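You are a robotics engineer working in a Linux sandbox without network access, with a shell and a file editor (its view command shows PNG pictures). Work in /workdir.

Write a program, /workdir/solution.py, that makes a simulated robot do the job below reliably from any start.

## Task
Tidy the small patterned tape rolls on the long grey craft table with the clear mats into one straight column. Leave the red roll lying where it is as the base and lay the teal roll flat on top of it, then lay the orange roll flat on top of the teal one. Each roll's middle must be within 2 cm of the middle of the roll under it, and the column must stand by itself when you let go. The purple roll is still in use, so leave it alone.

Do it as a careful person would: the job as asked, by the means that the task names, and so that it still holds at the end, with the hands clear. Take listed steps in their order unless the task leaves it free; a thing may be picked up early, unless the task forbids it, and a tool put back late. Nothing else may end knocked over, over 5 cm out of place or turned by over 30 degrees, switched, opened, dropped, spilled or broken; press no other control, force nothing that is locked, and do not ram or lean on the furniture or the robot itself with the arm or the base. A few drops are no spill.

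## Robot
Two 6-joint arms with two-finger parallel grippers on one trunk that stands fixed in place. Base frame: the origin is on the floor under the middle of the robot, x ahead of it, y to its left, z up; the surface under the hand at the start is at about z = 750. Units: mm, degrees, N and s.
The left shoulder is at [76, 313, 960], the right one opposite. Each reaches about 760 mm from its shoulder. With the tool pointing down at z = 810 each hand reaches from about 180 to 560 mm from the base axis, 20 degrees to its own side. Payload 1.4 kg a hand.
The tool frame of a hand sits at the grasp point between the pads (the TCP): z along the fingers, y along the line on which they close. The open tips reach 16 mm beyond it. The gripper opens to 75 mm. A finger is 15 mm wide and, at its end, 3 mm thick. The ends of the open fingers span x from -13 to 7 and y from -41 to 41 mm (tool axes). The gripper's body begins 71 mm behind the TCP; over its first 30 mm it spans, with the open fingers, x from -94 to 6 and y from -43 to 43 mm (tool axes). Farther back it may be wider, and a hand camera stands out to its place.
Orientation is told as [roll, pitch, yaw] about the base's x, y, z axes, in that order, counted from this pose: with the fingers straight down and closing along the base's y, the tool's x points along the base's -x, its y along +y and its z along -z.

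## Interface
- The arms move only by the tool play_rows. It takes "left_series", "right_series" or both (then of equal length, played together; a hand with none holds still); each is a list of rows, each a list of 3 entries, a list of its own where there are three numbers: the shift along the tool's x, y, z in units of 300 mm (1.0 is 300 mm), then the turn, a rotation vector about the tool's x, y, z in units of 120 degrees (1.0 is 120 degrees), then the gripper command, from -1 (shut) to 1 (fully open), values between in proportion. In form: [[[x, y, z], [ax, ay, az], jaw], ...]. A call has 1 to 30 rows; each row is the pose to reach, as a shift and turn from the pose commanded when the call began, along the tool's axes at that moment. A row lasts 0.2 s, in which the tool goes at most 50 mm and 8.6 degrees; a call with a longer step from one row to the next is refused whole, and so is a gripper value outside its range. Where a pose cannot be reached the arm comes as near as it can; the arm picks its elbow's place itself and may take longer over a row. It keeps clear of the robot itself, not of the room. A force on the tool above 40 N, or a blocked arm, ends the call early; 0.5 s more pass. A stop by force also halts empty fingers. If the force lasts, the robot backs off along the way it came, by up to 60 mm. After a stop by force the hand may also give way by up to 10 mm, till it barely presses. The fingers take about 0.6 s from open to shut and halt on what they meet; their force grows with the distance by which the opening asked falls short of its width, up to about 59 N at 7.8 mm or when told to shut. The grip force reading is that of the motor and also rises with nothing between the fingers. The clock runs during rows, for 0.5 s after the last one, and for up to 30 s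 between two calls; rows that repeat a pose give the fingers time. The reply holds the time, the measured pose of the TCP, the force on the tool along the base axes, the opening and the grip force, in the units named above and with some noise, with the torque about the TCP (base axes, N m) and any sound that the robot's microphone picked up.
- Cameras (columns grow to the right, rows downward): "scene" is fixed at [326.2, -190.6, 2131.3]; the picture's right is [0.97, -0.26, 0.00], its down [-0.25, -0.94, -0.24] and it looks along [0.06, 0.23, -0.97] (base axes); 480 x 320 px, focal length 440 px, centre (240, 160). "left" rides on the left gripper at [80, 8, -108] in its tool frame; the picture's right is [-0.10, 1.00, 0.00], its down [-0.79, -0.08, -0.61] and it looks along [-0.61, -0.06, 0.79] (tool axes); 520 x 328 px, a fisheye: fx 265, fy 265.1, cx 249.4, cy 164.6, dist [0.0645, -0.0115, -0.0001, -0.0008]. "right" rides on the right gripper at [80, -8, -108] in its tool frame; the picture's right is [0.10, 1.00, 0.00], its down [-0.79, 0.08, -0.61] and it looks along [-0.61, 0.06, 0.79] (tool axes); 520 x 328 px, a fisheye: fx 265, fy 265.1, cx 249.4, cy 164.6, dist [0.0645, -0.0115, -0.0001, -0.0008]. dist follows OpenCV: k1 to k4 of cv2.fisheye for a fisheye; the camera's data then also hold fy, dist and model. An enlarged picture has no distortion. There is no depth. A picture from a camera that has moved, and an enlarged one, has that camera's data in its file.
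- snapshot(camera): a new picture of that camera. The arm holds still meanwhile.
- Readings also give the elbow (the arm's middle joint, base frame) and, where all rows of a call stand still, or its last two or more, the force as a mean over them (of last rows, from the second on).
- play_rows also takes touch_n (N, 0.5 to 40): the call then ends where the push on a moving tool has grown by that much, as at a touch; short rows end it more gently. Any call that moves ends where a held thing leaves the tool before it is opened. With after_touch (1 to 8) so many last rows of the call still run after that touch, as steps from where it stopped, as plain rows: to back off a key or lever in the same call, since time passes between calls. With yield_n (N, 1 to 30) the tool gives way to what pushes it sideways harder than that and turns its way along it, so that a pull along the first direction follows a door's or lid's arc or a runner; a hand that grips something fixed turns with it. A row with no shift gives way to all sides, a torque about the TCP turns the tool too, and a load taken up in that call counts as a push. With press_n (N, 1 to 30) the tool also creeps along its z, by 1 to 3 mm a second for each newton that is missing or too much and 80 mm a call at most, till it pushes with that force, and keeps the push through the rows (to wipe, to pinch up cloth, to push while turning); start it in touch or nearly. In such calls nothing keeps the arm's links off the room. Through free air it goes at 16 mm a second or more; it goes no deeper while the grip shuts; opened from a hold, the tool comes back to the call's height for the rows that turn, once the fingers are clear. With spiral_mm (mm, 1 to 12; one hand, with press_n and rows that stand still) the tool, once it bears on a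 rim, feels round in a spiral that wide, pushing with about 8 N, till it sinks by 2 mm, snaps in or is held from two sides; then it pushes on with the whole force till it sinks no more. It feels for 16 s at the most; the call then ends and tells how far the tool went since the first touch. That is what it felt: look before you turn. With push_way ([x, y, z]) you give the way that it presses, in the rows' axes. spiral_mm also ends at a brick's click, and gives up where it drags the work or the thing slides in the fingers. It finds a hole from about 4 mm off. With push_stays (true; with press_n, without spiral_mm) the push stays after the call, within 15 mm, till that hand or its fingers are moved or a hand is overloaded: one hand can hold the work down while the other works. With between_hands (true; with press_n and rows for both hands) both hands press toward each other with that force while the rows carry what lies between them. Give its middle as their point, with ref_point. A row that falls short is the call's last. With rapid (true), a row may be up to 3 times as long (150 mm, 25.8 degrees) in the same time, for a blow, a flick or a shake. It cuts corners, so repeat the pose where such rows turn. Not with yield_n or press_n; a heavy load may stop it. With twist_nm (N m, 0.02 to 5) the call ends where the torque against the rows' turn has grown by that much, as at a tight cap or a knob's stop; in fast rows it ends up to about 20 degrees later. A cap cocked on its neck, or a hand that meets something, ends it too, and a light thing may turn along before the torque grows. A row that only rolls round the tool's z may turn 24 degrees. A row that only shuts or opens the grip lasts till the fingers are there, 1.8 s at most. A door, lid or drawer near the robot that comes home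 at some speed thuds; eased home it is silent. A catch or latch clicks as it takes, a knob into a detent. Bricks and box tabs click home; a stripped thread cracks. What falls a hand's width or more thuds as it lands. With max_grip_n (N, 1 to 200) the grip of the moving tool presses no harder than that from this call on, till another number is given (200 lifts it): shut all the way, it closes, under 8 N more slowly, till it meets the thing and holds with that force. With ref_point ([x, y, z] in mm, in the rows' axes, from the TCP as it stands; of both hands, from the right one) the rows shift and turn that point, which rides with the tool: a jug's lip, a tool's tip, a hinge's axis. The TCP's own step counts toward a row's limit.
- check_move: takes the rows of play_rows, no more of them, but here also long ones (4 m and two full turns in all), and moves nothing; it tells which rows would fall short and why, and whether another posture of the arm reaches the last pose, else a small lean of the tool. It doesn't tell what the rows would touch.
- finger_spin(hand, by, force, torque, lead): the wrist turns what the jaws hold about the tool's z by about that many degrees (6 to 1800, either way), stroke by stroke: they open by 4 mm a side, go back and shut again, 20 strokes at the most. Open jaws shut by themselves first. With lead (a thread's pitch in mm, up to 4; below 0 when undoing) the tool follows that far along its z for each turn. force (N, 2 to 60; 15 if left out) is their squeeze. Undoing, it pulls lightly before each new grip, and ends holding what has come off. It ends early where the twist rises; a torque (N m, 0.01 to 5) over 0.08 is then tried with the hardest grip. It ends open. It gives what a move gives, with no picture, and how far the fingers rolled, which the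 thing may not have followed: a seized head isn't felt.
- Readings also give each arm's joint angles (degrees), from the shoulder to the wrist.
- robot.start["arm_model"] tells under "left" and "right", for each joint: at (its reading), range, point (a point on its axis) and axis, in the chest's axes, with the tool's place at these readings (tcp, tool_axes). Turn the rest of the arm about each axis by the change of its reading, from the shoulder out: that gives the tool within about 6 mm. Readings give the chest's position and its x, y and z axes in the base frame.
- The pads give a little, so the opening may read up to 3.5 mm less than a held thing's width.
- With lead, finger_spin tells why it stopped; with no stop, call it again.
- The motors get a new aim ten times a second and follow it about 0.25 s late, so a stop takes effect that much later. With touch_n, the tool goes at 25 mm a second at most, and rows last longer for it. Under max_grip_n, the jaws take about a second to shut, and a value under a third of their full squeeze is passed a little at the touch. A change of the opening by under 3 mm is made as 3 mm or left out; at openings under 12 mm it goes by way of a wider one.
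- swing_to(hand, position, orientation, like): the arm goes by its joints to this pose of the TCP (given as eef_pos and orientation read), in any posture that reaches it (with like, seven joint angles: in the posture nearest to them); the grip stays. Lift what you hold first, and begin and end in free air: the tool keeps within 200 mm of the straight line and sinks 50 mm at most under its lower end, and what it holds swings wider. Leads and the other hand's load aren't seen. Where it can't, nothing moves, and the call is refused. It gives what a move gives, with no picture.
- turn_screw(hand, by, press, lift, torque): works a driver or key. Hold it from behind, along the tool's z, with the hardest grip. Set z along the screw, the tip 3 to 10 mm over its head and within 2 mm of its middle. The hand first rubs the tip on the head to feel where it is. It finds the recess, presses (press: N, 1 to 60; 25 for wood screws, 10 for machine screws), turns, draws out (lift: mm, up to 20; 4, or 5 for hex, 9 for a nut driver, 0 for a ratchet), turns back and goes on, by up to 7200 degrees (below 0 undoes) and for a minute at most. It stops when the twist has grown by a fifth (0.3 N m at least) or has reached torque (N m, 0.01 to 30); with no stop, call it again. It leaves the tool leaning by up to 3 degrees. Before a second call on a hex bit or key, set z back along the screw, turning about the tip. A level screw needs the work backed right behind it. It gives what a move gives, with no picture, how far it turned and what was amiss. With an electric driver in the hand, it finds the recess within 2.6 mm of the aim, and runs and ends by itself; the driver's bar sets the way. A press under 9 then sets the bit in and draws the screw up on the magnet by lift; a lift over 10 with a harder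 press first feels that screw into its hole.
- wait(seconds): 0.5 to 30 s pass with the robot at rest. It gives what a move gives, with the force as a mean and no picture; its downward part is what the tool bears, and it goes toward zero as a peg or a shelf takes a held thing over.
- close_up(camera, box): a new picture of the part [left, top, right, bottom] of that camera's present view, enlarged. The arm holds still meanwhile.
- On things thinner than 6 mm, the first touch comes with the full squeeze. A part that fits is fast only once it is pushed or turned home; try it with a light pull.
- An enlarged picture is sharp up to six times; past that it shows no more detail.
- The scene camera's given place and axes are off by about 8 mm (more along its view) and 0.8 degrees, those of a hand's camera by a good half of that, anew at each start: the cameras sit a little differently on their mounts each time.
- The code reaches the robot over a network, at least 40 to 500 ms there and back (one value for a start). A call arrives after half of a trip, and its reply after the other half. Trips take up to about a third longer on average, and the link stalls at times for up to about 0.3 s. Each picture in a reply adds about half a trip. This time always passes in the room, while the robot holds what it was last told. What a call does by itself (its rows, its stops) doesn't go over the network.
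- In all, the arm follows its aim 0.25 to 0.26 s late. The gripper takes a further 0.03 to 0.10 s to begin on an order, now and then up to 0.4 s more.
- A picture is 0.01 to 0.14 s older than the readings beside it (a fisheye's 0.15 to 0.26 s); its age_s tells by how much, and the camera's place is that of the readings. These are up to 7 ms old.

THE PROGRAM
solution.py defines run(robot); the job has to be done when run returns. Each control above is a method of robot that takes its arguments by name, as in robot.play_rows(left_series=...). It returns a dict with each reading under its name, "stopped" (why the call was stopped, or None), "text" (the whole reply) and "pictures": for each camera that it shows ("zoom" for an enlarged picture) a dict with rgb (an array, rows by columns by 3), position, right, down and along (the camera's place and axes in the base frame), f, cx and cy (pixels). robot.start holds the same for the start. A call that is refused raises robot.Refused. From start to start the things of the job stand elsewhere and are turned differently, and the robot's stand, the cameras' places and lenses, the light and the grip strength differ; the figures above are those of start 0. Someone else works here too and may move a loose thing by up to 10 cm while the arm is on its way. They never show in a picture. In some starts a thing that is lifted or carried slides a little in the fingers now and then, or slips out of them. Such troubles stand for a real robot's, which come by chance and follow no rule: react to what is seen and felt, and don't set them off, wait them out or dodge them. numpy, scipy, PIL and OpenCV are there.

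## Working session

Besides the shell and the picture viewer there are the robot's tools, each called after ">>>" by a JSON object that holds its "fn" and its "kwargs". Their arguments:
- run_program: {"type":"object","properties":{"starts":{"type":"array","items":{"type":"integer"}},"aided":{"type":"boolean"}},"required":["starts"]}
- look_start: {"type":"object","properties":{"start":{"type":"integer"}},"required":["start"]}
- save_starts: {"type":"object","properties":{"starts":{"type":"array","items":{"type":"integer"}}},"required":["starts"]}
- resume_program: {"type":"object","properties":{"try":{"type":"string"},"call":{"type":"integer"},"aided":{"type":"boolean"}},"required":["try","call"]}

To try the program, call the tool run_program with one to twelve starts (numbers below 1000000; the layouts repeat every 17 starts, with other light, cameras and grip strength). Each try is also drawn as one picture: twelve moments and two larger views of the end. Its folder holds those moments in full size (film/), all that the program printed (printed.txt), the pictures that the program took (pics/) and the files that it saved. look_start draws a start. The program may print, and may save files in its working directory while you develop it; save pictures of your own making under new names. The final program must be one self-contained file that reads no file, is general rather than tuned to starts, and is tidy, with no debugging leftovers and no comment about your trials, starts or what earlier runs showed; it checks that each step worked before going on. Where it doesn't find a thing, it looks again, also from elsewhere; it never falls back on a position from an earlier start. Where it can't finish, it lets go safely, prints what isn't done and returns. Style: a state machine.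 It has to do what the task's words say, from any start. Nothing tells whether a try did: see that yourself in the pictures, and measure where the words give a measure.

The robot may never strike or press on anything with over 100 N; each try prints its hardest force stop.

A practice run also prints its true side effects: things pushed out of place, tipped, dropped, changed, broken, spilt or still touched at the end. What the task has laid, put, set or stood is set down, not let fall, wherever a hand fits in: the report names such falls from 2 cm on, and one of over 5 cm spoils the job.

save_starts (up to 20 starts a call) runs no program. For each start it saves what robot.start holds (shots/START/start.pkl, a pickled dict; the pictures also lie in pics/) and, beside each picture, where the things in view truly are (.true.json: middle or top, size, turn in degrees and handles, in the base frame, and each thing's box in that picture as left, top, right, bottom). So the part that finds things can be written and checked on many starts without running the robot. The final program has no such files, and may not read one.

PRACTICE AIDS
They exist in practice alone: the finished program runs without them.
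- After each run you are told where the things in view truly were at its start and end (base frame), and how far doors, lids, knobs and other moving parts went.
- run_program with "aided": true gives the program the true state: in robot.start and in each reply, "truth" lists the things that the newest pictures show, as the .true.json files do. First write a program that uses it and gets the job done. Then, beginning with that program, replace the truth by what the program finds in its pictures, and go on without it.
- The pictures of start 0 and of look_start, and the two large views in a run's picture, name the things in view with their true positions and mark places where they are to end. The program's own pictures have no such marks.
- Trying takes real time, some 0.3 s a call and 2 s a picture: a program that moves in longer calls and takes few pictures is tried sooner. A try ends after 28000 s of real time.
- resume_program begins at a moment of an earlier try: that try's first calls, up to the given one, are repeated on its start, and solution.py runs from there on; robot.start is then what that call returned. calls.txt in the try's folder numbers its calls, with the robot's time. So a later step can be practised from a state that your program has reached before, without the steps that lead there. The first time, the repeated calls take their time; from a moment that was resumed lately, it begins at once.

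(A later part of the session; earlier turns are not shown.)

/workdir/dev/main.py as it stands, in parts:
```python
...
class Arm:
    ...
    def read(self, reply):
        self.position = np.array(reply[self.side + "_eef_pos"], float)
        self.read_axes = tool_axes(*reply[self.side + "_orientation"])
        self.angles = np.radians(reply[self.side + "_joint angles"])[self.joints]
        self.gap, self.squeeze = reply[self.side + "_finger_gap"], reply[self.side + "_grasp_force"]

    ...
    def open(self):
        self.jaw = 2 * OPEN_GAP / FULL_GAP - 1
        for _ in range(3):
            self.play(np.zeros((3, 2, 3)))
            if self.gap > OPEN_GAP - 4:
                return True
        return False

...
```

>>> {"fn": "run_program", "kwargs": {"starts": [7,8,9,10,11,13,14,15,16,26,47,55], "aided": true}}

```text
start 7: the program ran to its end; ended at 83 s after 60 calls; force stops 0; side effects: none; picture: runs/011_start7/film.png
truly, at the start (base frame, mm): washi tape middle [409.0, 123.0, 759.0], turned 170.0 degrees; washi tape middle [490.0, -50.0, 759.0], turned -90.0 degrees; washi tape middle [412.0, -74.0, 759.0], turned 166.0 degrees; washi tape middle [691.0, 67.0, 759.0], turned -119.0 degrees; craft mat middle [502.0, -45.0, 751.0], turned -91.0 degrees
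truly, at the end (base frame, mm): washi tape middle [489.0, -52.0, 774.0], turned 149.0 degrees; washi tape middle [490.0, -50.0, 759.0], turned -90.0 degrees; washi tape middle [490.0, -52.0, 789.0], turned 151.0 degrees; washi tape middle [691.0, 67.0, 759.0], turned -119.0 degrees; scrap tub middle [630.0, 680.0, 790.0], turned -90.0 degrees
Done: teal lies on red and orange on teal.
survey plan approach descend take carry centre touch_down release inspect survey plan approach descend take carry centre touch_down release inspect survey plan finish

start 8: the program ran to its end; ended at 83 s after 58 calls; force stops 0; side effects: none; picture: runs/011_start8/film.png
truly, at the start (base frame, mm): washi tape middle [451.0, 183.0, 759.0], turned 12.0 degrees; washi tape middle [590.0, 0.0, 759.0], turned -90.0 degrees; washi tape middle [498.0, -46.0, 759.0], turned -11.0 degrees; washi tape middle [690.0, 19.0, 759.0], turned -53.0 degrees; craft mat middle [602.0, 5.0, 751.0], turned -91.0 degrees
truly, at the end (base frame, mm): washi tape middle [589.0, -2.0, 774.0], turned -2.0 degrees; washi tape middle [590.0, 0.0, 759.0], turned -90.0 degrees; washi tape middle [590.0, -2.0, 789.0], turned -12.0 degrees; washi tape middle [690.0, 19.0, 759.0], turned -53.0 degrees
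Done: teal lies on red and orange on teal.
survey plan approach descend take carry centre touch_down release inspect survey plan approach descend take carry centre touch_down release inspect survey plan finish

start 9: the program ran to its end; ended at 79 s after 57 calls; force stops 0; side effects: none; picture: runs/011_start9/film.png
truly, at the start (base frame, mm): washi tape middle [435.0, 272.0, 759.0], turned 132.0 degrees; washi tape middle [590.0, 50.0, 759.0], turned -90.0 degrees; washi tape middle [555.0, -37.0, 759.0], turned -15.0 degrees; washi tape middle [680.0, -56.0, 759.0], turned 145.0 degrees; craft mat middle [602.0, 55.0, 751.0], turned -91.0 degrees
truly, at the end (base frame, mm): washi tape middle [591.0, 48.0, 774.0], turned 110.0 degrees; washi tape middle [590.0, 50.0, 759.0], turned -90.0 degrees; washi tape middle [595.0, 49.0, 789.0], turned -6.0 degrees; washi tape middle [680.0, -56.0, 759.0], turned 145.0 degrees
Done: teal lies on red and orange on teal.
survey plan approach descend take carry centre touch_down release inspect survey plan approach descend take carry centre touch_down release inspect survey plan finish

start 10: the program ran to its end; ended at 106 s after 61 calls; force stops 0; side effects: none; picture: runs/011_start10/film.png
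truly, at the start (base frame, mm): washi tape middle [419.0, 66.0, 759.0], turned -155.0 degrees; washi tape middle [490.0, -50.0, 759.0], turned -90.0 degrees; washi tape middle [556.0, -280.0, 759.0], turned -92.0 degrees; washi tape middle [686.0, -74.0, 759.0], turned 151.0 degrees; craft mat middle [502.0, -45.0, 751.0], turned -91.0 degrees; paint bottle middle [729.0, -379.0, 817.0], turned 128.0 degrees; paint bottle middle [749.0, -346.0, 817.0], turned 159.0 degrees; paint bottle middle [721.0, -417.0, 817.0], turned 87.0 degrees
truly, at the end (base frame, mm): washi tape middle [491.0, -47.0, 774.0], turned -159.0 degrees; washi tape middle [490.0, -50.0, 759.0], turned -90.0 degrees; washi tape middle [491.0, -45.0, 789.0], turned -70.0 degrees; washi tape middle [686.0, -74.0, 759.0], turned 151.0 degrees; scrap tub middle [630.0, 680.0, 790.0], turned -90.0 degrees; paint bottle middle [721.0, -417.0, 817.0], turned 87.0 degrees; paint bottle middle [725.0, -457.0, 817.0], turned -4.0 degrees
truly, parts that move: paint carousel tray turns from 0 (shut) to 360 (open) degrees: -0 at the start, -0 to -0 on the way, -0 at the end
Done: teal lies on red and orange on teal.
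survey plan approach descend take carry centre touch_down release inspect survey plan approach descend take carry centre touch_down release inspect survey plan finish

start 11: the program ran to its end; ended at 74 s after 60 calls; force stops 0; side effects: none; picture: runs/011_start11/film.png
truly, at the start (base frame, mm): washi tape middle [597.0, 234.0, 759.0], turned -160.0 degrees; washi tape middle [540.0, 50.0, 759.0], turned -90.0 degrees; washi tape middle [519.0, -69.0, 759.0], turned 102.0 degrees; washi tape middle [741.0, 175.0, 759.0], turned -179.0 degrees; craft mat middle [552.0, 55.0, 751.0], turned -91.0 degrees
truly, at the end (base frame, mm): washi tape middle [541.0, 47.0, 774.0], turned 180.0 degrees; washi tape middle [540.0, 50.0, 759.0], turned -90.0 degrees; washi tape middle [543.0, 48.0, 789.0], turned 113.0 degrees; washi tape middle [741.0, 175.0, 759.0], turned -179.0 degrees; craft mat middle [532.0, -772.0, 751.0], turned -91.0 degrees
Done: teal lies on red and orange on teal.
survey plan approach descend take carry centre touch_down release inspect survey plan approach descend take carry centre touch_down release inspect survey plan finish

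start 13: the program ran to its end; ended at 78 s after 61 calls; force stops 0; side effects: none; picture: runs/011_start13/film.png
truly, at the start (base frame, mm): washi tape middle [364.0, 166.0, 759.0], turned 81.0 degrees; washi tape middle [540.0, 0.0, 759.0], turned -90.0 degrees; washi tape middle [630.0, -185.0, 759.0], turned -28.0 degrees; washi tape middle [692.0, 105.0, 759.0], turned -132.0 degrees; craft mat middle [552.0, 5.0, 751.0], turned -91.0 degrees
truly, at the end (base frame, mm): washi tape middle [540.0, -1.0, 774.0], turned 84.0 degrees; washi tape middle [540.0, 0.0, 759.0], turned -90.0 degrees; washi tape middle [542.0, 2.0, 789.0], turned -7.0 degrees; washi tape middle [692.0, 105.0, 759.0], turned -132.0 degrees
Done: teal lies on red and orange on teal.
survey plan approach descend take carry centre touch_down release inspect survey plan approach descend take carry centre touch_down release inspect survey plan finish

start 14: the program ran to its end; ended at 91 s after 62 calls; force stops 0; side effects: none; picture: runs/011_start14/film.png
truly, at the start (base frame, mm): washi tape middle [338.0, 13.0, 759.0], turned 160.0 degrees; washi tape middle [490.0, -50.0, 759.0], turned -90.0 degrees; washi tape middle [519.0, -130.0, 759.0], turned -133.0 degrees; washi tape middle [702.0, -1.0, 759.0], turned 110.0 degrees; craft mat middle [502.0, -45.0, 751.0], turned -91.0 degrees; paint bottle middle [749.0, -346.0, 817.0], turned 159.0 degrees
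truly, at the end (base frame, mm): washi tape middle [489.0, -51.0, 774.0], turned 153.0 degrees; washi tape middle [490.0, -50.0, 759.0], turned -90.0 degrees; washi tape middle [490.0, -50.0, 789.0], turned -123.0 degrees; washi tape middle [702.0, -1.0, 759.0], turned 110.0 degrees; scrap tub middle [630.0, 680.0, 790.0], turned -90.0 degrees; paint bottle middle [721.0, -417.0, 817.0], turned 87.0 degrees; paint bottle middle [725.0, -457.0, 817.0], turned -4.0 degrees
Done: teal lies on red and orange on teal.
survey plan approach descend take carry centre touch_down release inspect survey plan approach descend take carry centre touch_down release inspect survey plan finish

start 15: the program ran to its end; ended at 84 s after 59 calls; force stops 0; side effects: none; picture: runs/011_start15/film.png
truly, at the start (base frame, mm): washi tape middle [387.0, 247.0, 759.0], turned -126.0 degrees; washi tape middle [540.0, 0.0, 759.0], turned -90.0 degrees; washi tape middle [619.0, -80.0, 759.0], turned -128.0 degrees; washi tape middle [728.0, 89.0, 759.0], turned -49.0 degrees; craft mat middle [552.0, 5.0, 751.0], turned -91.0 degrees
truly, at the end (base frame, mm): washi tape middle [537.0, -4.0, 774.0], turned -154.0 degrees; washi tape middle [540.0, 0.0, 759.0], turned -90.0 degrees; washi tape middle [542.0, -1.0, 789.0], turned -117.0 degrees; washi tape middle [728.0, 89.0, 759.0], turned -49.0 degrees
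Done: teal lies on red and orange on teal.
survey plan approach descend take carry centre touch_down release inspect survey plan approach descend take carry centre touch_down release inspect survey plan finish

start 16: the program ran to its end; ended at 82 s after 69 calls; force stops 0; side effects: none; picture: runs/011_start16/film.png
truly, at the start (base frame, mm): washi tape middle [521.0, 171.0, 759.0], turned 88.0 degrees; washi tape middle [540.0, 0.0, 759.0], turned -90.0 degrees; washi tape middle [417.0, -105.0, 759.0], turned -25.0 degrees; washi tape middle [749.0, 54.0, 759.0], turned 114.0 degrees; craft mat middle [552.0, 5.0, 751.0], turned -91.0 degrees; scrap tub middle [680.0, 730.0, 790.0], turned -90.0 degrees
truly, at the end (base frame, mm): washi tape middle [540.0, -2.0, 774.0], turned 75.0 degrees; washi tape middle [540.0, 0.0, 759.0], turned -90.0 degrees; washi tape middle [543.0, -3.0, 789.0], turned -9.0 degrees; washi tape middle [749.0, 54.0, 759.0], turned 114.0 degrees
Done: teal lies on red and orange on teal.
survey plan approach descend take carry centre touch_down release inspect survey plan approach descend take carry centre touch_down release inspect survey plan finish

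start 26: the program ran to its end; ended at 78 s after 57 calls; force stops 0; side effects: none; picture: runs/011_start26/film.png
truly, at the start (base frame, mm): washi tape middle [435.0, 272.0, 759.0], turned 132.0 degrees; washi tape middle [590.0, 50.0, 759.0], turned -90.0 degrees; washi tape middle [555.0, -37.0, 759.0], turned -15.0 degrees; washi tape middle [680.0, -56.0, 759.0], turned 145.0 degrees; craft mat middle [602.0, 55.0, 751.0], turned -91.0 degrees
truly, at the end (base frame, mm): washi tape middle [592.0, 48.0, 774.0], turned 113.0 degrees; washi tape middle [590.0, 50.0, 759.0], turned -90.0 degrees; washi tape middle [594.0, 47.0, 789.0], turned -6.0 degrees; washi tape middle [680.0, -56.0, 759.0], turned 145.0 degrees
Done: teal lies on red and orange on teal.
survey plan approach descend take carry centre touch_down release inspect survey plan approach descend take carry centre touch_down release inspect survey plan finish

start 47: the program ran to its end; ended at 102 s after 61 calls; force stops 0; side effects: none; picture: runs/011_start47/film.png
truly, at the start (base frame, mm): washi tape middle [364.0, 166.0, 759.0], turned 81.0 degrees; washi tape middle [540.0, 0.0, 759.0], turned -90.0 degrees; washi tape middle [630.0, -185.0, 759.0], turned -28.0 degrees; washi tape middle [692.0, 105.0, 759.0], turned -132.0 degrees; craft mat middle [552.0, 5.0, 751.0], turned -91.0 degrees; scrap tub middle [680.0, 730.0, 790.0], turned -90.0 degrees
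truly, at the end (base frame, mm): washi tape middle [541.0, 1.0, 774.0], turned 57.0 degrees; washi tape middle [540.0, 0.0, 759.0], turned -90.0 degrees; washi tape middle [542.0, 5.0, 789.0], turned -6.0 degrees; washi tape middle [692.0, 105.0, 759.0], turned -132.0 degrees
Done: teal lies on red and orange on teal.
survey plan approach descend take carry centre touch_down release inspect survey plan approach descend take carry centre touch_down release inspect survey plan finish

start 55: the program ran to its end; ended at 77 s after 61 calls; force stops 0; side effects: none; picture: runs/011_start55/film.png
truly, at the start (base frame, mm): washi tape middle [512.0, 76.0, 759.0], turned -48.0 degrees; washi tape middle [490.0, 0.0, 759.0], turned -90.0 degrees; washi tape middle [483.0, -230.0, 759.0], turned 12.0 degrees; washi tape middle [679.0, -77.0, 759.0], turned 7.0 degrees; craft mat middle [502.0, 5.0, 751.0], turned -91.0 degrees
truly, at the end (base frame, mm): washi tape middle [492.0, -2.0, 774.0], turned -57.0 degrees; washi tape middle [490.0, 0.0, 759.0], turned -90.0 degrees; washi tape middle [494.0, 1.0, 789.0], turned 30.0 degrees; washi tape middle [679.0, -77.0, 759.0], turned 7.0 degrees
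truly, parts that move: paint carousel tray turns from 0 (shut) to 360 (open) degrees: -0 at the start, -0 to -0 on the way, -0 at the end
Done: teal lies on red and orange on teal.
survey plan approach descend take carry centre touch_down release inspect survey plan approach descend take carry centre touch_down release inspect survey plan finish
```

```bash
cd /workdir && cp dev/main.py dev/main_v2.py && cat > dev/stats.py <<'EOF'
import pickle,sys,numpy as np,re
np.set_printoptions(linewidth=200,suppress=True,precision=1)
for r in sys.argv[1:]:
    O=pickle.load(open(f'{r}/obs.pkl','rb')); st,log=pickle.load(open(f'{r}/log.pkl','rb'))
    tg=[o['after'][o['colour']][2] if o['colour'] in o['seen'] else 0 for o in O if not o['held']]
    hd=[o['after'][o['colour']][2] if o['colour'] in o['seen'] else 0 for o in O if o['held']]
    bs=[o['after'][o['base']][2] if o['base'] in o['seen'] else 0 for o in O if o['base'] and o['state'] in('carry','centre','touch_down','inspect')]
    slides=[(b['n'],round(float(np.linalg.norm(b['held'][0]-a['held'][0])),1),round(float(np.degrees(np.linalg.norm(b['held'][1]-a['held'][1]))))) for a,b in zip(O,O[1:]) if a['held'] and b['held'] and a['state']!='take' and (np.linalg.norm(b['held'][0]-a['held'][0])>2.2 or np.linalg.norm(b['held'][1]-a['held'][1])>0.06)]
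    jumps=[(o['n'],c,round(float(np.hypot(*(o['after'][c][0]-o['rolls'][c][0])[:2])))) for o in O for c in o['seen'] if not(o['held'] and c==o['colour']) and np.hypot(*(o['after'][c][0]-o['rolls'][c][0])[:2])>30]
    errs=[np.array([float(x) for x in m.split()]) for m in re.findall(r'err \[([^\]]*)\]',open(f'{r}/dev.txt').read())]
    print(r[5:],'target %.2f held %.2f base %.2f'%(min(tg or [9]),min(hd or [9]),min(bs or [9])),'slides',slides,'jumps',jumps,'zerr %.0f %.0f'%(min(e[2] for e in errs),max(e[2] for e in errs)),'waits',sum(k=='wait' for k,_,_ in log), 'lean',sorted({round(float(np.degrees(np.arccos(abs(o['grip'][1][2]))))) for o in O}))
EOF
python3 dev/stats.py runs/011_start*
```

```text
011_start10 target 0.88 held 0.89 base 0.60 slides [] jumps [] zerr -8 6 waits 0 lean [20, 25]
011_start11 target 0.88 held 0.88 base 0.57 slides [] jumps [] zerr -6 6 waits 0 lean [20, 25, 30, 35]
011_start13 target 0.83 held 0.82 base 0.52 slides [] jumps [] zerr -11 6 waits 0 lean [25, 30, 35]
011_start14 target 0.84 held 0.78 base 0.50 slides [(23, 2.9, 4)] jumps [] zerr -7 8 waits 0 lean [20]
011_start15 target 0.86 held 0.85 base 0.53 slides [] jumps [] zerr -11 4 waits 0 lean [25, 35]
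011_start16 target 0.82 held 0.83 base 0.54 slides [] jumps [] zerr -8 8 waits 1 lean [25, 30]
011_start26 target 0.77 held 0.86 base 0.58 slides [] jumps [] zerr -6 8 waits 0 lean [35]
011_start47 target 0.76 held 0.85 base 0.63 slides [] jumps [] zerr -7 6 waits 0 lean [25, 30, 35]
011_start55 target 0.83 held 0.83 base 0.57 slides [] jumps [] zerr -7 7 waits 0 lean [20, 25]
011_start7 target 0.82 held 0.81 base 0.48 slides [(24, 6.4, 7), (49, 7.2, 5)] jumps [] zerr -5 6 waits 0 lean [20, 25]
011_start8 target 0.80 held 0.90 base 0.62 slides [] jumps [] zerr -7 7 waits 0 lean [35, 40]
011_start9 target 0.84 held 0.86 base 0.59 slides [] jumps [] zerr -5 6 waits 0 lean [30, 35]
```

```bash
cd /workdir && grep -v "mount" runs/011_start7/dev.txt | cut -c1-300 | sed -n '/TAKE/,/SURVEY/p'; ls runs/011_start7/pics/*.png | xargs -n1 basename | tr '\n' ' '
```

```text
TAKE call 16 t 21.8
   look 18 skew [ 0.4 -2.9 -0.1] teal [415.3 115.3 754.7] t0.2 s0.85 v0.79 HELD [ 1.9  0.1 11.4] [-22.8  -0.7 -52.5]
      true [[409.0, 123.0, 759.0], [490.0, -50.0, 759.0], [412.0, -74.0, 759.0], [691.0, 67.0, 759.0]]
CARRY call 18 t 24.9
   move r [413.4 113.2 805.7] by [ 0.   0.  39.8] err [ 0.6 -0.9 -3.7] [-0.5  0.2  0.2] gap 42.4 26.8
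   move r [457.5  -6.7 804.9] by [  43.5 -119.     2.9] err [ 1.   0.3 -0.9] [ 0.  -0.2 -0.2] gap 42.4 26.7
   look 21 skew [-0.1 -3.3  0.1] red [496.2 -57.8 752.5] t0.0 s0.92 v1.00 | orange [411.7 -81.6 758.7] t0.7 s0.90 v0.16 | teal [462.5  -4.3 786.7] t7.8 s0.83 v0.82 HELD [ 2.9 -0.1 17.7] [-16.    0.3 -55. ]
      true [[457.0, 2.0, 793.0], [490.0, -50.0, 759.0], [412.0, -74.0, 759.0], [691.0, 67.0, 759.0]]
   plan teal -> red right 25 29
CENTRE call 21 t 29.9
   move r [458.5  -6.4 811.8] by [0.  0.  7.8] err [-0.6  0.2  0.3] [-0.2  0.1 -0. ] gap 42.4 26.4
   move r [494.4 -58.9 805.3] by [ 36.5 -52.7  -6.8] err [-1.3  1.1  2.7] [ 0.2 -0.6 -0.2] gap 42.4 26.1
   look 24 skew [-0.1 -3.3  0.1] red [492.5 -56.5 756.2] t0.1 s0.72 v0.52 | orange [413.6 -81.7 758.5] t0.0 s0.73 v0.40 | teal [495.  -57.  790.9] t0.5 s0.81 v0.83 HELD [ 3.  -0.2 17. ] [-16.1   0.2 -55. ]
      true [[491.0, -51.0, 796.0], [490.0, -50.0, 759.0], [412.0, -74.0, 759.0], [691.0, 67.0, 759.0]]
   move r [490.7 -57.3 797.3] by [ -2.4   0.5 -10.7] err [ 0.1 -0.5 -0.7] [-0.1  0.3  0.1] gap 42.4 26.5
   look 26 skew [-0.1 -3.3  0.1] red [491.5 -55.6 756.4] t0.1 s0.67 v0.33 | orange [412.6 -81.  758.2] t0.0 s0.72 v0.46 | teal [492.4 -57.1 779.8] t0.1 s0.81 v0.82 HELD [ 3.2 -0.2 16.6] [-16.4   0.2 -54.9]
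      true [[490.0, -52.0, 784.0], [490.0, -50.0, 759.0], [412.0, -74.0, 759.0], [691.0, 67.0, 759.0]]
TOUCH_DOWN call 26 t 35.7
   move r [489.9 -56.3 786.8] by [-0.9  1.5 -9.8] err [ 0.6 -1.2  1.2] [ 0.  -0.   0.1] gap 42.4 26.3
   look 28 skew [-0.1 -3.3  0.1] red [490.6 -56.2 756.6] t0.1 s0.65 v0.31 | orange [411.5 -80.8 757.9] t0.1 s0.79 v0.46 | teal [491.7 -57.2 770.5] t0.3 s0.81 v0.84 HELD [ 3.8 -0.4 17.1] [-16.6   0.2 -54.8]
      true [[489.0, -52.0, 775.0], [490.0, -50.0, 759.0], [412.0, -74.0, 759.0], [691.0, 67.0, 759.0]]
RELEASE call 28 t 37.5
   move r [489.7 -57.3 826.9] by [ 0.  0. 40.] err [ 1.6  0.6 -1.9] [ 0.  -0.1 -0.2] gap 68.6 0.0
INSPECT call 30 t 41.2
   look 31 skew [ 0.2 -3.2  0. ] red [492.6 -54.2 754.7] t0.3 s0.69 v0.28 | orange [413.2 -79.7 757.8] t0.3 s0.84 v0.35 | teal [492.1 -56.6 769.5] t0.0 s0.84 v1.00 
      true [[489.0, -52.0, 774.0], [490.0, -50.0, 759.0], [412.0, -74.0, 759.0], [691.0, 67.0, 759.0]]
SURVEY call 31 t 41.2
TAKE call 42 t 58.6
   look 44 skew [ 0.2 -3.2  0. ] red [494.3 -56.8 753.8] t0.0 s0.88 v0.20 | orange [414.9 -79.8 753.9] t0.2 s0.89 v0.81 | teal [494.1 -58.5 768.8] t0.1 s0.80 v0.55 HELD [ 1.1  0.1 11.2] [-19.1  -0.1 -54. ]
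      true [[489.0, -52.0, 774.0], [490.0, -50.0, 759.0], [412.0, -74.0, 759.0], [691.0, 67.0, 759.0]]
CARRY call 44 t 61.7
   move r [412.7 -81.3 820.5] by [ 0.   0.  55.6] err [ 1.2  1.  -0.8] [-0.1  0.1  0. ] gap 47.0 21.2
   move r [462.7  -7.4 820.3] by [48.8 72.9  0.6] err [-0.4 -0.2  3.3] [-0.3 -0.4 -0.3] gap 42.9 21.7
   look 47 skew [ 0.4 -3.8 -0. ] red [494.6 -55.4 754.3] t0.7 s0.83 v0.28 | orange [469.9  -3.8 808.3] t4.6 s0.98 v0.77 | teal [493.5 -58.4 769.1] t0.0 s0.90 v1.00 HELD [-2.7 -0.1 17.3] [-24.1   0.6 -52. ]
      true [[489.0, -52.0, 774.0], [490.0, -50.0, 759.0], [466.0, 1.0, 814.0], [691.0, 67.0, 759.0]]
   plan orange -> teal right 20 29
CENTRE call 47 t 66.1
   move r [485.  -63.1 818.7] by [ 22.7 -55.5  -4.9] err [-1.1 -0.8 -3.2] [-0.6  0.5 -0.2] gap 42.9 21.8
   look 49 skew [ 0.4 -3.8 -0. ] red [493.8 -55.7 753.9] t0.1 s0.66 v0.29 | orange [491.4 -59.5 801.6] t0.8 s0.97 v0.79 | teal [493.1 -57.8 768.8] t0.1 s0.72 v0.55 HELD [-2.2  0.1 16.3] [-24.1   0.6 -52. ]
      true [[489.0, -52.0, 774.0], [490.0, -50.0, 759.0], [488.0, -54.0, 807.0], [691.0, 67.0, 759.0]]
   move r [485.6 -62.2 806.7] by [ 1.7  1.7 -8.8] err [3.3 2.2 6.2] [ 0.8 -1.2  0.1] gap 42.9 22.0
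   look 51 skew [ 0.4 -3.8 -0. ] red [493.7 -54.2 752.7] t0.1 s0.66 v0.29 | orange [496.9 -55.2 799.2] t0.6 s0.97 v0.79 | teal [493.1 -56.5 767.4] t0.1 s0.74 v0.62 HELD [-2.5  0.1 16.3] [-24.1   0.6 -52. ]
      true [[489.0, -52.0, 774.0], [490.0, -50.0, 759.0], [493.0, -51.0, 805.0], [691.0, 67.0, 759.0]]
   move r [485.1 -61.2 805.1] by [-3.8 -1.2 -7.8] err [-0.8 -1.4 -0.1] [-0.2  0.3  0. ] gap 42.9 21.4
   look 53 skew [ 0.4 -3.8 -0. ] red [493.9 -54.1 752.7] t0.1 s0.68 v0.29 | orange [492.4 -57.9 791.4] t0.3 s0.97 v0.79 | teal [493.4 -56.6 767.5] t0.0 s0.55 v0.34 HELD [-2.7  0.  16.3] [-24.    0.6 -52. ]
      true [[489.0, -52.0, 774.0], [490.0, -50.0, 759.0], [489.0, -53.0, 797.0], [691.0, 67.0, 759.0]]
TOUCH_DOWN call 53 t 72.4
   move r [485.3 -61.3 794.6] by [  1.    1.3 -10.4] err [-0.1  0.2  1.8] [ 0.1 -0.3  0.1] gap 42.9 21.2
   look 55 skew [ 0.4 -3.8 -0. ] red [492.9 -53.9 752.6] t0.1 s0.65 v0.31 | orange [493.4 -56.3 782.6] t0.9 s0.96 v0.79 | teal [492.5 -56.1 767.4] t0.0 s0.48 v0.32 HELD [-2.7  0.1 16.5] [-23.8   0.6 -52.1]
      true [[489.0, -52.0, 774.0], [490.0, -50.0, 759.0], [490.0, -52.0, 789.0], [691.0, 67.0, 759.0]]
RELEASE call 55 t 74.1
   move r [484.8 -61.6 834.7] by [ 0.  0. 40.] err [ 1.8  1.  -4.5] [-0.1  0.4  0. ] gap 67.8 0.1
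INSPECT call 57 t 77.8
   look 58 skew [ 0.4 -3.1 -0. ] red [493.  -54.3 753.2] t0.7 s0.63 v0.29 | orange [493.7 -56.7 783. ] t0.0 s0.97 v1.00 | teal [492.5 -56.6 768.1] t0.7 s0.50 v0.31 
      true [[489.0, -52.0, 774.0], [490.0, -50.0, 759.0], [490.0, -52.0, 789.0], [691.0, 67.0, 759.0]]
SURVEY call 58 t 77.8
000_left.png 000_right.png 000_scene.png 004_scene.png 005_zoom.png 006_zoom.png 007_zoom.png 008_zoom.png 012_right.png 014_zoom.png 016_zoom.png 019_zoom.png 021_zoom.png 025_right.png 029_zoom.png 031_zoom.png 033_zoom.png 037_zoom.png 040_scene.png 044_right.png 046_zoom.png 048_zoom.png 051_zoom.png 053_zoom.png 057_right.png 059_zoom.png 062_zoom.png 064_zoom.png 066_zoom.png 070_zoom.png 073_scene.png 
```

```bash
cd /workdir && nproc && cat > dev/expo.py <<'EOF'
import pickle,numpy as np,cv2
np.set_printoptions(linewidth=200,suppress=True,precision=2)
rows=[]
for i in range(57):
    st=pickle.load(open(f'shots/{i}/start.pkl','rb'))
    for c in ('left','right'):
        im=st['pictures'][c]['rgb'].astype(float)
        top=np.median(im[10:90,180:330].reshape(-1,3),0); fin=np.median(im[285:320,150:350].reshape(-1,3),0)
        rows.append((fin.mean(),i,c,top,fin))
rows.sort(key=lambda r:r[0])
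for r in rows[:5]+rows[55:57]+rows[-10:]: print(r)
print('cast', sorted([(round(r[3][0]/r[3][2],2),round(r[3][1]/r[3][[0,2]].mean(),2),r[1],r[2]) for r in rows])[::12])
sc=[]
for i in range(57):
    st=pickle.load(open(f'shots/{i}/start.pkl','rb')); im=st['pictures']['scene']['rgb']
    sc.append((round(float((im.min(2)>250).mean()),2),int(np.percentile(im.max(2),80)),i))
print(sorted(sc)[:5],sorted(sc)[-8:])
EOF
python3 dev/expo.py
```

```text
2
(np.float64(38.333333333333336), 29, 'left', array([146., 143., 134.]), array([40., 39., 36.]))
(np.float64(51.0), 45, 'left', array([143., 140., 131.]), array([52., 52., 49.]))
(np.float64(51.666666666666664), 27, 'right', array([195., 182., 166.]), array([56., 52., 47.]))
(np.float64(52.666666666666664), 19, 'left', array([146., 145., 140.]), array([51., 52., 55.]))
(np.float64(53.666666666666664), 20, 'right', array([167., 170., 168.]), array([53., 54., 54.]))
(np.float64(63.666666666666664), 40, 'right', array([139. , 132. , 118.5]), array([66., 65., 60.]))
(np.float64(64.0), 7, 'right', array([202., 205., 203.]), array([63., 64., 65.]))
(np.float64(77.66666666666667), 56, 'right', array([106.,  81.,  58.]), array([81., 79., 73.]))
(np.float64(78.33333333333333), 11, 'right', array([178., 184., 183.]), array([75., 79., 81.]))
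(np.float64(79.0), 40, 'left', array([235., 236., 219.]), array([81., 81., 75.]))
(np.float64(79.33333333333333), 0, 'left', array([100.,  84.,  68.]), array([74., 80., 84.]))
(np.float64(79.66666666666667), 12, 'left', array([254., 248., 230.]), array([84., 81., 74.]))
(np.float64(80.66666666666667), 50, 'left', array([253., 250., 235.]), array([85., 82., 75.]))
(np.float64(82.33333333333333), 55, 'right', array([222., 224., 225.]), array([81., 82., 84.]))
(np.float64(83.66666666666667), 56, 'left', array([183., 192., 187.]), array([80., 86., 85.]))
(np.float64(94.33333333333333), 13, 'left', array([123.,  96.,  72.]), array([96., 95., 92.]))
(np.float64(119.0), 4, 'right', array([255., 255., 255.]), array([117., 119., 121.]))
cast [(np.float64(0.87), np.float64(1.05), 44, 'left'), (np.float64(0.95), np.float64(1.02), 51, 'left'), (np.float64(0.99), np.float64(1.01), 25, 'right'), (np.float64(1.01), np.float64(1.03), 1, 'left'), (np.float64(1.05), np.float64(1.01), 4, 'left'), (np.float64(1.09), np.float64(1.0), 38, 'right'), (np.float64(1.12), np.float64(1.0), 47, 'right'), (np.float64(1.17), np.float64(1.03), 40, 'right'), (np.float64(1.51), np.float64(0.99), 9, 'right'), (np.float64(1.69), np.float64(0.98), 39, 'right')]
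[(0.0, 174, 39), (0.0, 176, 22), (0.0, 177, 5), (0.0, 181, 48), (0.0, 185, 12)] [(0.04, 232, 7), (0.04, 240, 8), (0.05, 198, 14), (0.05, 222, 50), (0.05, 237, 25), (0.06, 223, 40), (0.06, 243, 11), (0.07, 251, 30)]
```

>>> {"fn": "run_program", "kwargs": {"starts": [17,18,19,20,21,22,23,24,25,27,28,29], "aided": true}}

```text
start 17: the program ran to its end; ended at 95 s after 73 calls; force stops 0; side effects: none; picture: runs/012_start17/film.png
truly, at the start (base frame, mm): washi tape middle [522.0, 330.0, 759.0], turned 145.0 degrees; washi tape middle [540.0, 50.0, 759.0], turned -90.0 degrees; washi tape middle [436.0, -209.0, 759.0], turned -2.0 degrees; washi tape middle [750.0, 175.0, 759.0], turned -64.0 degrees; craft mat middle [552.0, 55.0, 751.0], turned -91.0 degrees; paint bottle middle [779.0, -279.0, 817.0], turned 128.0 degrees; paint bottle middle [771.0, -317.0, 817.0], turned 87.0 degrees
truly, at the end (base frame, mm): washi tape middle [542.0, 52.0, 774.0], turned 113.0 degrees; washi tape middle [540.0, 50.0, 759.0], turned -90.0 degrees; washi tape middle [540.0, 54.0, 789.0], turned 22.0 degrees; washi tape middle [750.0, 175.0, 759.0], turned -64.0 degrees; craft mat middle [532.0, -772.0, 751.0], turned -91.0 degrees
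truly, parts that move: paint carousel tray turns from 0 (shut) to 360 (open) degrees: -0 at the start, -0 to -0 on the way, -0 at the end
Done: teal lies on red and orange on teal.
survey plan approach descend take carry centre touch_down release inspect survey plan approach descend take carry centre touch_down carry centre touch_down release inspect survey plan finish

start 18: the program ran to its end; ended at 77 s after 61 calls; force stops 0; side effects: none; picture: runs/012_start18/film.png
truly, at the start (base frame, mm): washi tape middle [561.0, 182.0, 759.0], turned 136.0 degrees; washi tape middle [490.0, 50.0, 759.0], turned -90.0 degrees; washi tape middle [401.0, -158.0, 759.0], turned 106.0 degrees; washi tape middle [667.0, -60.0, 759.0], turned -92.0 degrees; craft mat middle [502.0, 55.0, 751.0], turned -91.0 degrees
truly, at the end (base frame, mm): washi tape middle [491.0, 50.0, 774.0], turned 120.0 degrees; washi tape middle [490.0, 50.0, 759.0], turned -90.0 degrees; washi tape middle [493.0, 49.0, 789.0], turned 131.0 degrees; washi tape middle [667.0, -60.0, 759.0], turned -92.0 degrees; craft mat middle [482.0, -772.0, 751.0], turned -91.0 degrees
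Done: teal lies on red and orange on teal.
survey plan approach descend take carry centre touch_down release inspect survey plan approach descend take carry centre touch_down release inspect survey plan finish

start 19: the program ran to its end; ended at 93 s after 63 calls; force stops 0; side effects: none; picture: runs/012_start19/film.png
truly, at the start (base frame, mm): washi tape middle [466.0, 88.0, 759.0], turned 33.0 degrees; washi tape middle [590.0, 0.0, 759.0], turned -90.0 degrees; washi tape middle [441.0, -242.0, 759.0], turned -179.0 degrees; washi tape middle [666.0, 113.0, 759.0], turned -148.0 degrees; craft mat middle [602.0, 5.0, 751.0], turned -91.0 degrees
truly, at the end (base frame, mm): washi tape middle [595.0, 2.0, 774.0], turned 35.0 degrees; washi tape middle [590.0, 0.0, 759.0], turned -90.0 degrees; washi tape middle [597.0, 3.0, 789.0], turned -153.0 degrees; washi tape middle [666.0, 113.0, 759.0], turned -148.0 degrees
Done: teal lies on red and orange on teal.
survey plan approach descend take carry centre touch_down release inspect survey plan approach descend take carry centre touch_down release inspect survey plan finish

start 20: the program ran to its end; ended at 83 s after 64 calls; force stops 0; side effects: none; picture: runs/012_start20/film.png
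truly, at the start (base frame, mm): washi tape middle [437.0, 63.0, 759.0], turned -149.0 degrees; washi tape middle [540.0, 0.0, 759.0], turned -90.0 degrees; washi tape middle [460.0, -283.0, 759.0], turned 27.0 degrees; washi tape middle [591.0, 100.0, 759.0], turned 106.0 degrees; craft mat middle [552.0, 5.0, 751.0], turned -91.0 degrees; paint bottle middle [779.0, -329.0, 817.0], turned 128.0 degrees; paint bottle middle [771.0, -367.0, 817.0], turned 87.0 degrees
truly, at the end (base frame, mm): washi tape middle [540.0, 0.0, 774.0], turned -150.0 degrees; washi tape middle [540.0, 0.0, 759.0], turned -90.0 degrees; washi tape middle [538.0, 1.0, 789.0], turned 57.0 degrees; washi tape middle [591.0, 100.0, 759.0], turned 106.0 degrees
truly, parts that move: paint carousel tray turns from 0 (shut) to 360 (open) degrees: -0 at the start, -0 to -0 on the way, -0 at the end
Done: teal lies on red and orange on teal.
survey plan approach descend take carry centre touch_down release inspect survey plan approach descend take carry centre touch_down release inspect survey plan finish

start 21: the program ran to its end; ended at 75 s after 65 calls; force stops 0; side effects: none; picture: runs/012_start21/film.png
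truly, at the start (base frame, mm): washi tape middle [512.0, 76.0, 759.0], turned -48.0 degrees; washi tape middle [490.0, 0.0, 759.0], turned -90.0 degrees; washi tape middle [483.0, -230.0, 759.0], turned 12.0 degrees; washi tape middle [679.0, -77.0, 759.0], turned 7.0 degrees; craft mat middle [502.0, 5.0, 751.0], turned -91.0 degrees
truly, at the end (base frame, mm): washi tape middle [489.0, 1.0, 774.0], turned -56.0 degrees; washi tape middle [490.0, 0.0, 759.0], turned -90.0 degrees; washi tape middle [490.0, 3.0, 789.0], turned 32.0 degrees; washi tape middle [679.0, -77.0, 759.0], turned 7.0 degrees; craft mat middle [482.0, -822.0, 751.0], turned -91.0 degrees; paint bottle middle [725.0, -407.0, 817.0], turned -4.0 degrees
Done: teal lies on red and orange on teal.
survey plan approach descend take carry centre touch_down release inspect survey plan approach descend take carry centre touch_down release inspect survey plan finish

start 22: the program ran to its end; ended at 75 s after 60 calls; force stops 0; side effects: none; picture: runs/012_start22/film.png
truly, at the start (base frame, mm): washi tape middle [528.0, 176.0, 759.0], turned 175.0 degrees; washi tape middle [540.0, 50.0, 759.0], turned -90.0 degrees; washi tape middle [424.0, -29.0, 759.0], turned 8.0 degrees; washi tape middle [583.0, -23.0, 759.0], turned 132.0 degrees; craft mat middle [552.0, 55.0, 751.0], turned -91.0 degrees
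truly, at the end (base frame, mm): washi tape middle [542.0, 48.0, 774.0], turned 152.0 degrees; washi tape middle [540.0, 50.0, 759.0], turned -90.0 degrees; washi tape middle [543.0, 48.0, 789.0], turned 30.0 degrees; washi tape middle [583.0, -23.0, 759.0], turned 132.0 degrees; craft mat middle [532.0, -772.0, 751.0], turned -91.0 degrees
Done: teal lies on red and orange on teal.
survey plan approach descend take carry centre touch_down release inspect survey plan approach descend take carry centre touch_down release inspect survey plan finish

start 23: the program ran to its end; ended at 83 s after 66 calls; force stops 0; side effects: none; picture: runs/012_start23/film.png
truly, at the start (base frame, mm): washi tape middle [385.0, 149.0, 759.0], turned 90.0 degrees; washi tape middle [540.0, -50.0, 759.0], turned -90.0 degrees; washi tape middle [472.0, -76.0, 759.0], turned -89.0 degrees; washi tape middle [673.0, 90.0, 759.0], turned 111.0 degrees; craft mat middle [552.0, -45.0, 751.0], turned -91.0 degrees
truly, at the end (base frame, mm): washi tape middle [540.0, -52.0, 774.0], turned 63.0 degrees; washi tape middle [541.0, -51.0, 759.0], turned -90.0 degrees; washi tape middle [544.0, -51.0, 789.0], turned -91.0 degrees; washi tape middle [673.0, 90.0, 759.0], turned 111.0 degrees
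Done: teal lies on red and orange on teal.
survey plan approach descend take carry centre touch_down release inspect survey plan approach descend take carry centre touch_down release inspect survey plan finish

start 24: the program ran to its end; ended at 121 s after 88 calls; force stops 0; side effects: none; picture: runs/012_start24/film.png
truly, at the start (base frame, mm): washi tape middle [409.0, 123.0, 759.0], turned 170.0 degrees; washi tape middle [490.0, -50.0, 759.0], turned -90.0 degrees; washi tape middle [412.0, -74.0, 759.0], turned 166.0 degrees; washi tape middle [691.0, 67.0, 759.0], turned -119.0 degrees; craft mat middle [502.0, -45.0, 751.0], turned -91.0 degrees; paint bottle middle [729.0, -379.0, 817.0], turned 128.0 degrees; paint bottle middle [749.0, -346.0, 817.0], turned 159.0 degrees
truly, at the end (base frame, mm): washi tape middle [488.0, -47.0, 774.0], turned 149.0 degrees; washi tape middle [490.0, -50.0, 759.0], turned -90.0 degrees; washi tape middle [488.0, -48.0, 789.0], turned 153.0 degrees; washi tape middle [691.0, 67.0, 759.0], turned -119.0 degrees
Done: teal lies on red and orange on teal.
survey plan approach descend take carry set_aside release inspect survey plan approach descend take carry centre touch_down release inspect survey plan approach descend take carry centre touch_down release inspect survey plan finish

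start 25: the program ran to its end; ended at 95 s after 62 calls; force stops 0; side effects: none; picture: runs/012_start25/film.png
truly, at the start (base frame, mm): washi tape middle [451.0, 183.0, 759.0], turned 12.0 degrees; washi tape middle [590.0, 0.0, 759.0], turned -90.0 degrees; washi tape middle [498.0, -46.0, 759.0], turned -11.0 degrees; washi tape middle [690.0, 19.0, 759.0], turned -53.0 degrees; craft mat middle [602.0, 5.0, 751.0], turned -91.0 degrees
truly, at the end (base frame, mm): washi tape middle [590.0, -1.0, 774.0], turned -1.0 degrees; washi tape middle [590.0, 0.0, 759.0], turned -90.0 degrees; washi tape middle [594.0, -1.0, 789.0], turned -2.0 degrees; washi tape middle [690.0, 19.0, 759.0], turned -53.0 degrees
Done: teal lies on red and orange on teal.
survey plan approach descend take carry centre touch_down release inspect survey plan approach descend take carry centre touch_down release inspect survey plan finish

start 27: the program ran to its end; ended at 73 s after 61 calls; force stops 0; side effects: none; picture: runs/012_start27/film.png
truly, at the start (base frame, mm): washi tape middle [419.0, 66.0, 759.0], turned -155.0 degrees; washi tape middle [490.0, -50.0, 759.0], turned -90.0 degrees; washi tape middle [556.0, -280.0, 759.0], turned -92.0 degrees; washi tape middle [686.0, -74.0, 759.0], turned 151.0 degrees; craft mat middle [502.0, -45.0, 751.0], turned -91.0 degrees
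truly, at the end (base frame, mm): washi tape middle [492.0, -52.0, 774.0], turned -171.0 degrees; washi tape middle [490.0, -50.0, 759.0], turned -90.0 degrees; washi tape middle [493.0, -49.0, 789.0], turned -64.0 degrees; washi tape middle [686.0, -74.0, 759.0], turned 151.0 degrees; scrap tub middle [630.0, 680.0, 790.0], turned -90.0 degrees; paint bottle middle [721.0, -417.0, 817.0], turned 87.0 degrees; paint bottle middle [725.0, -457.0, 817.0], turned -4.0 degrees
Done: teal lies on red and orange on teal.
survey plan approach descend take carry centre touch_down release inspect survey plan approach descend take carry centre touch_down release inspect survey plan finish

start 28: the program ran to its end; ended at 83 s after 61 calls; force stops 0; side effects: none; picture: runs/012_start28/film.png
truly, at the start (base frame, mm): washi tape middle [597.0, 234.0, 759.0], turned -160.0 degrees; washi tape middle [540.0, 50.0, 759.0], turned -90.0 degrees; washi tape middle [519.0, -69.0, 759.0], turned 102.0 degrees; washi tape middle [741.0, 175.0, 759.0], turned -179.0 degrees; craft mat middle [552.0, 55.0, 751.0], turned -91.0 degrees
truly, at the end (base frame, mm): washi tape middle [541.0, 48.0, 774.0], turned 151.0 degrees; washi tape middle [540.0, 50.0, 759.0], turned -90.0 degrees; washi tape middle [542.0, 48.0, 789.0], turned 112.0 degrees; washi tape middle [741.0, 175.0, 759.0], turned -179.0 degrees; craft mat middle [532.0, -772.0, 751.0], turned -91.0 degrees
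Done: teal lies on red and orange on teal.
survey plan approach descend take carry centre touch_down release inspect survey plan approach descend take carry centre touch_down release inspect survey plan finish

start 29: the program ran to its end; ended at 115 s after 80 calls; force stops 0; side effects: none; picture: runs/012_start29/film.png
truly, at the start (base frame, mm): washi tape middle [460.0, 145.0, 759.0], turned 178.0 degrees; washi tape middle [490.0, 50.0, 759.0], turned -90.0 degrees; washi tape middle [475.0, -17.0, 759.0], turned -159.0 degrees; washi tape middle [613.0, -37.0, 759.0], turned 147.0 degrees; craft mat middle [502.0, 55.0, 751.0], turned -91.0 degrees
truly, at the end (base frame, mm): washi tape middle [493.0, 47.0, 774.0], turned 158.0 degrees; washi tape middle [490.0, 50.0, 759.0], turned -90.0 degrees; washi tape middle [493.0, 47.0, 789.0], turned 157.0 degrees; washi tape middle [613.0, -37.0, 759.0], turned 147.0 degrees; craft mat middle [482.0, -772.0, 751.0], turned -91.0 degrees
Done: teal lies on red and orange on teal.
survey plan approach descend take carry centre touch_down release inspect survey plan approach descend take carry [!48 stopped in row 5 (left hand): the held thing left the tool; the comman] lost survey plan approach descend take carry centre touch_down release inspect survey plan finish
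```

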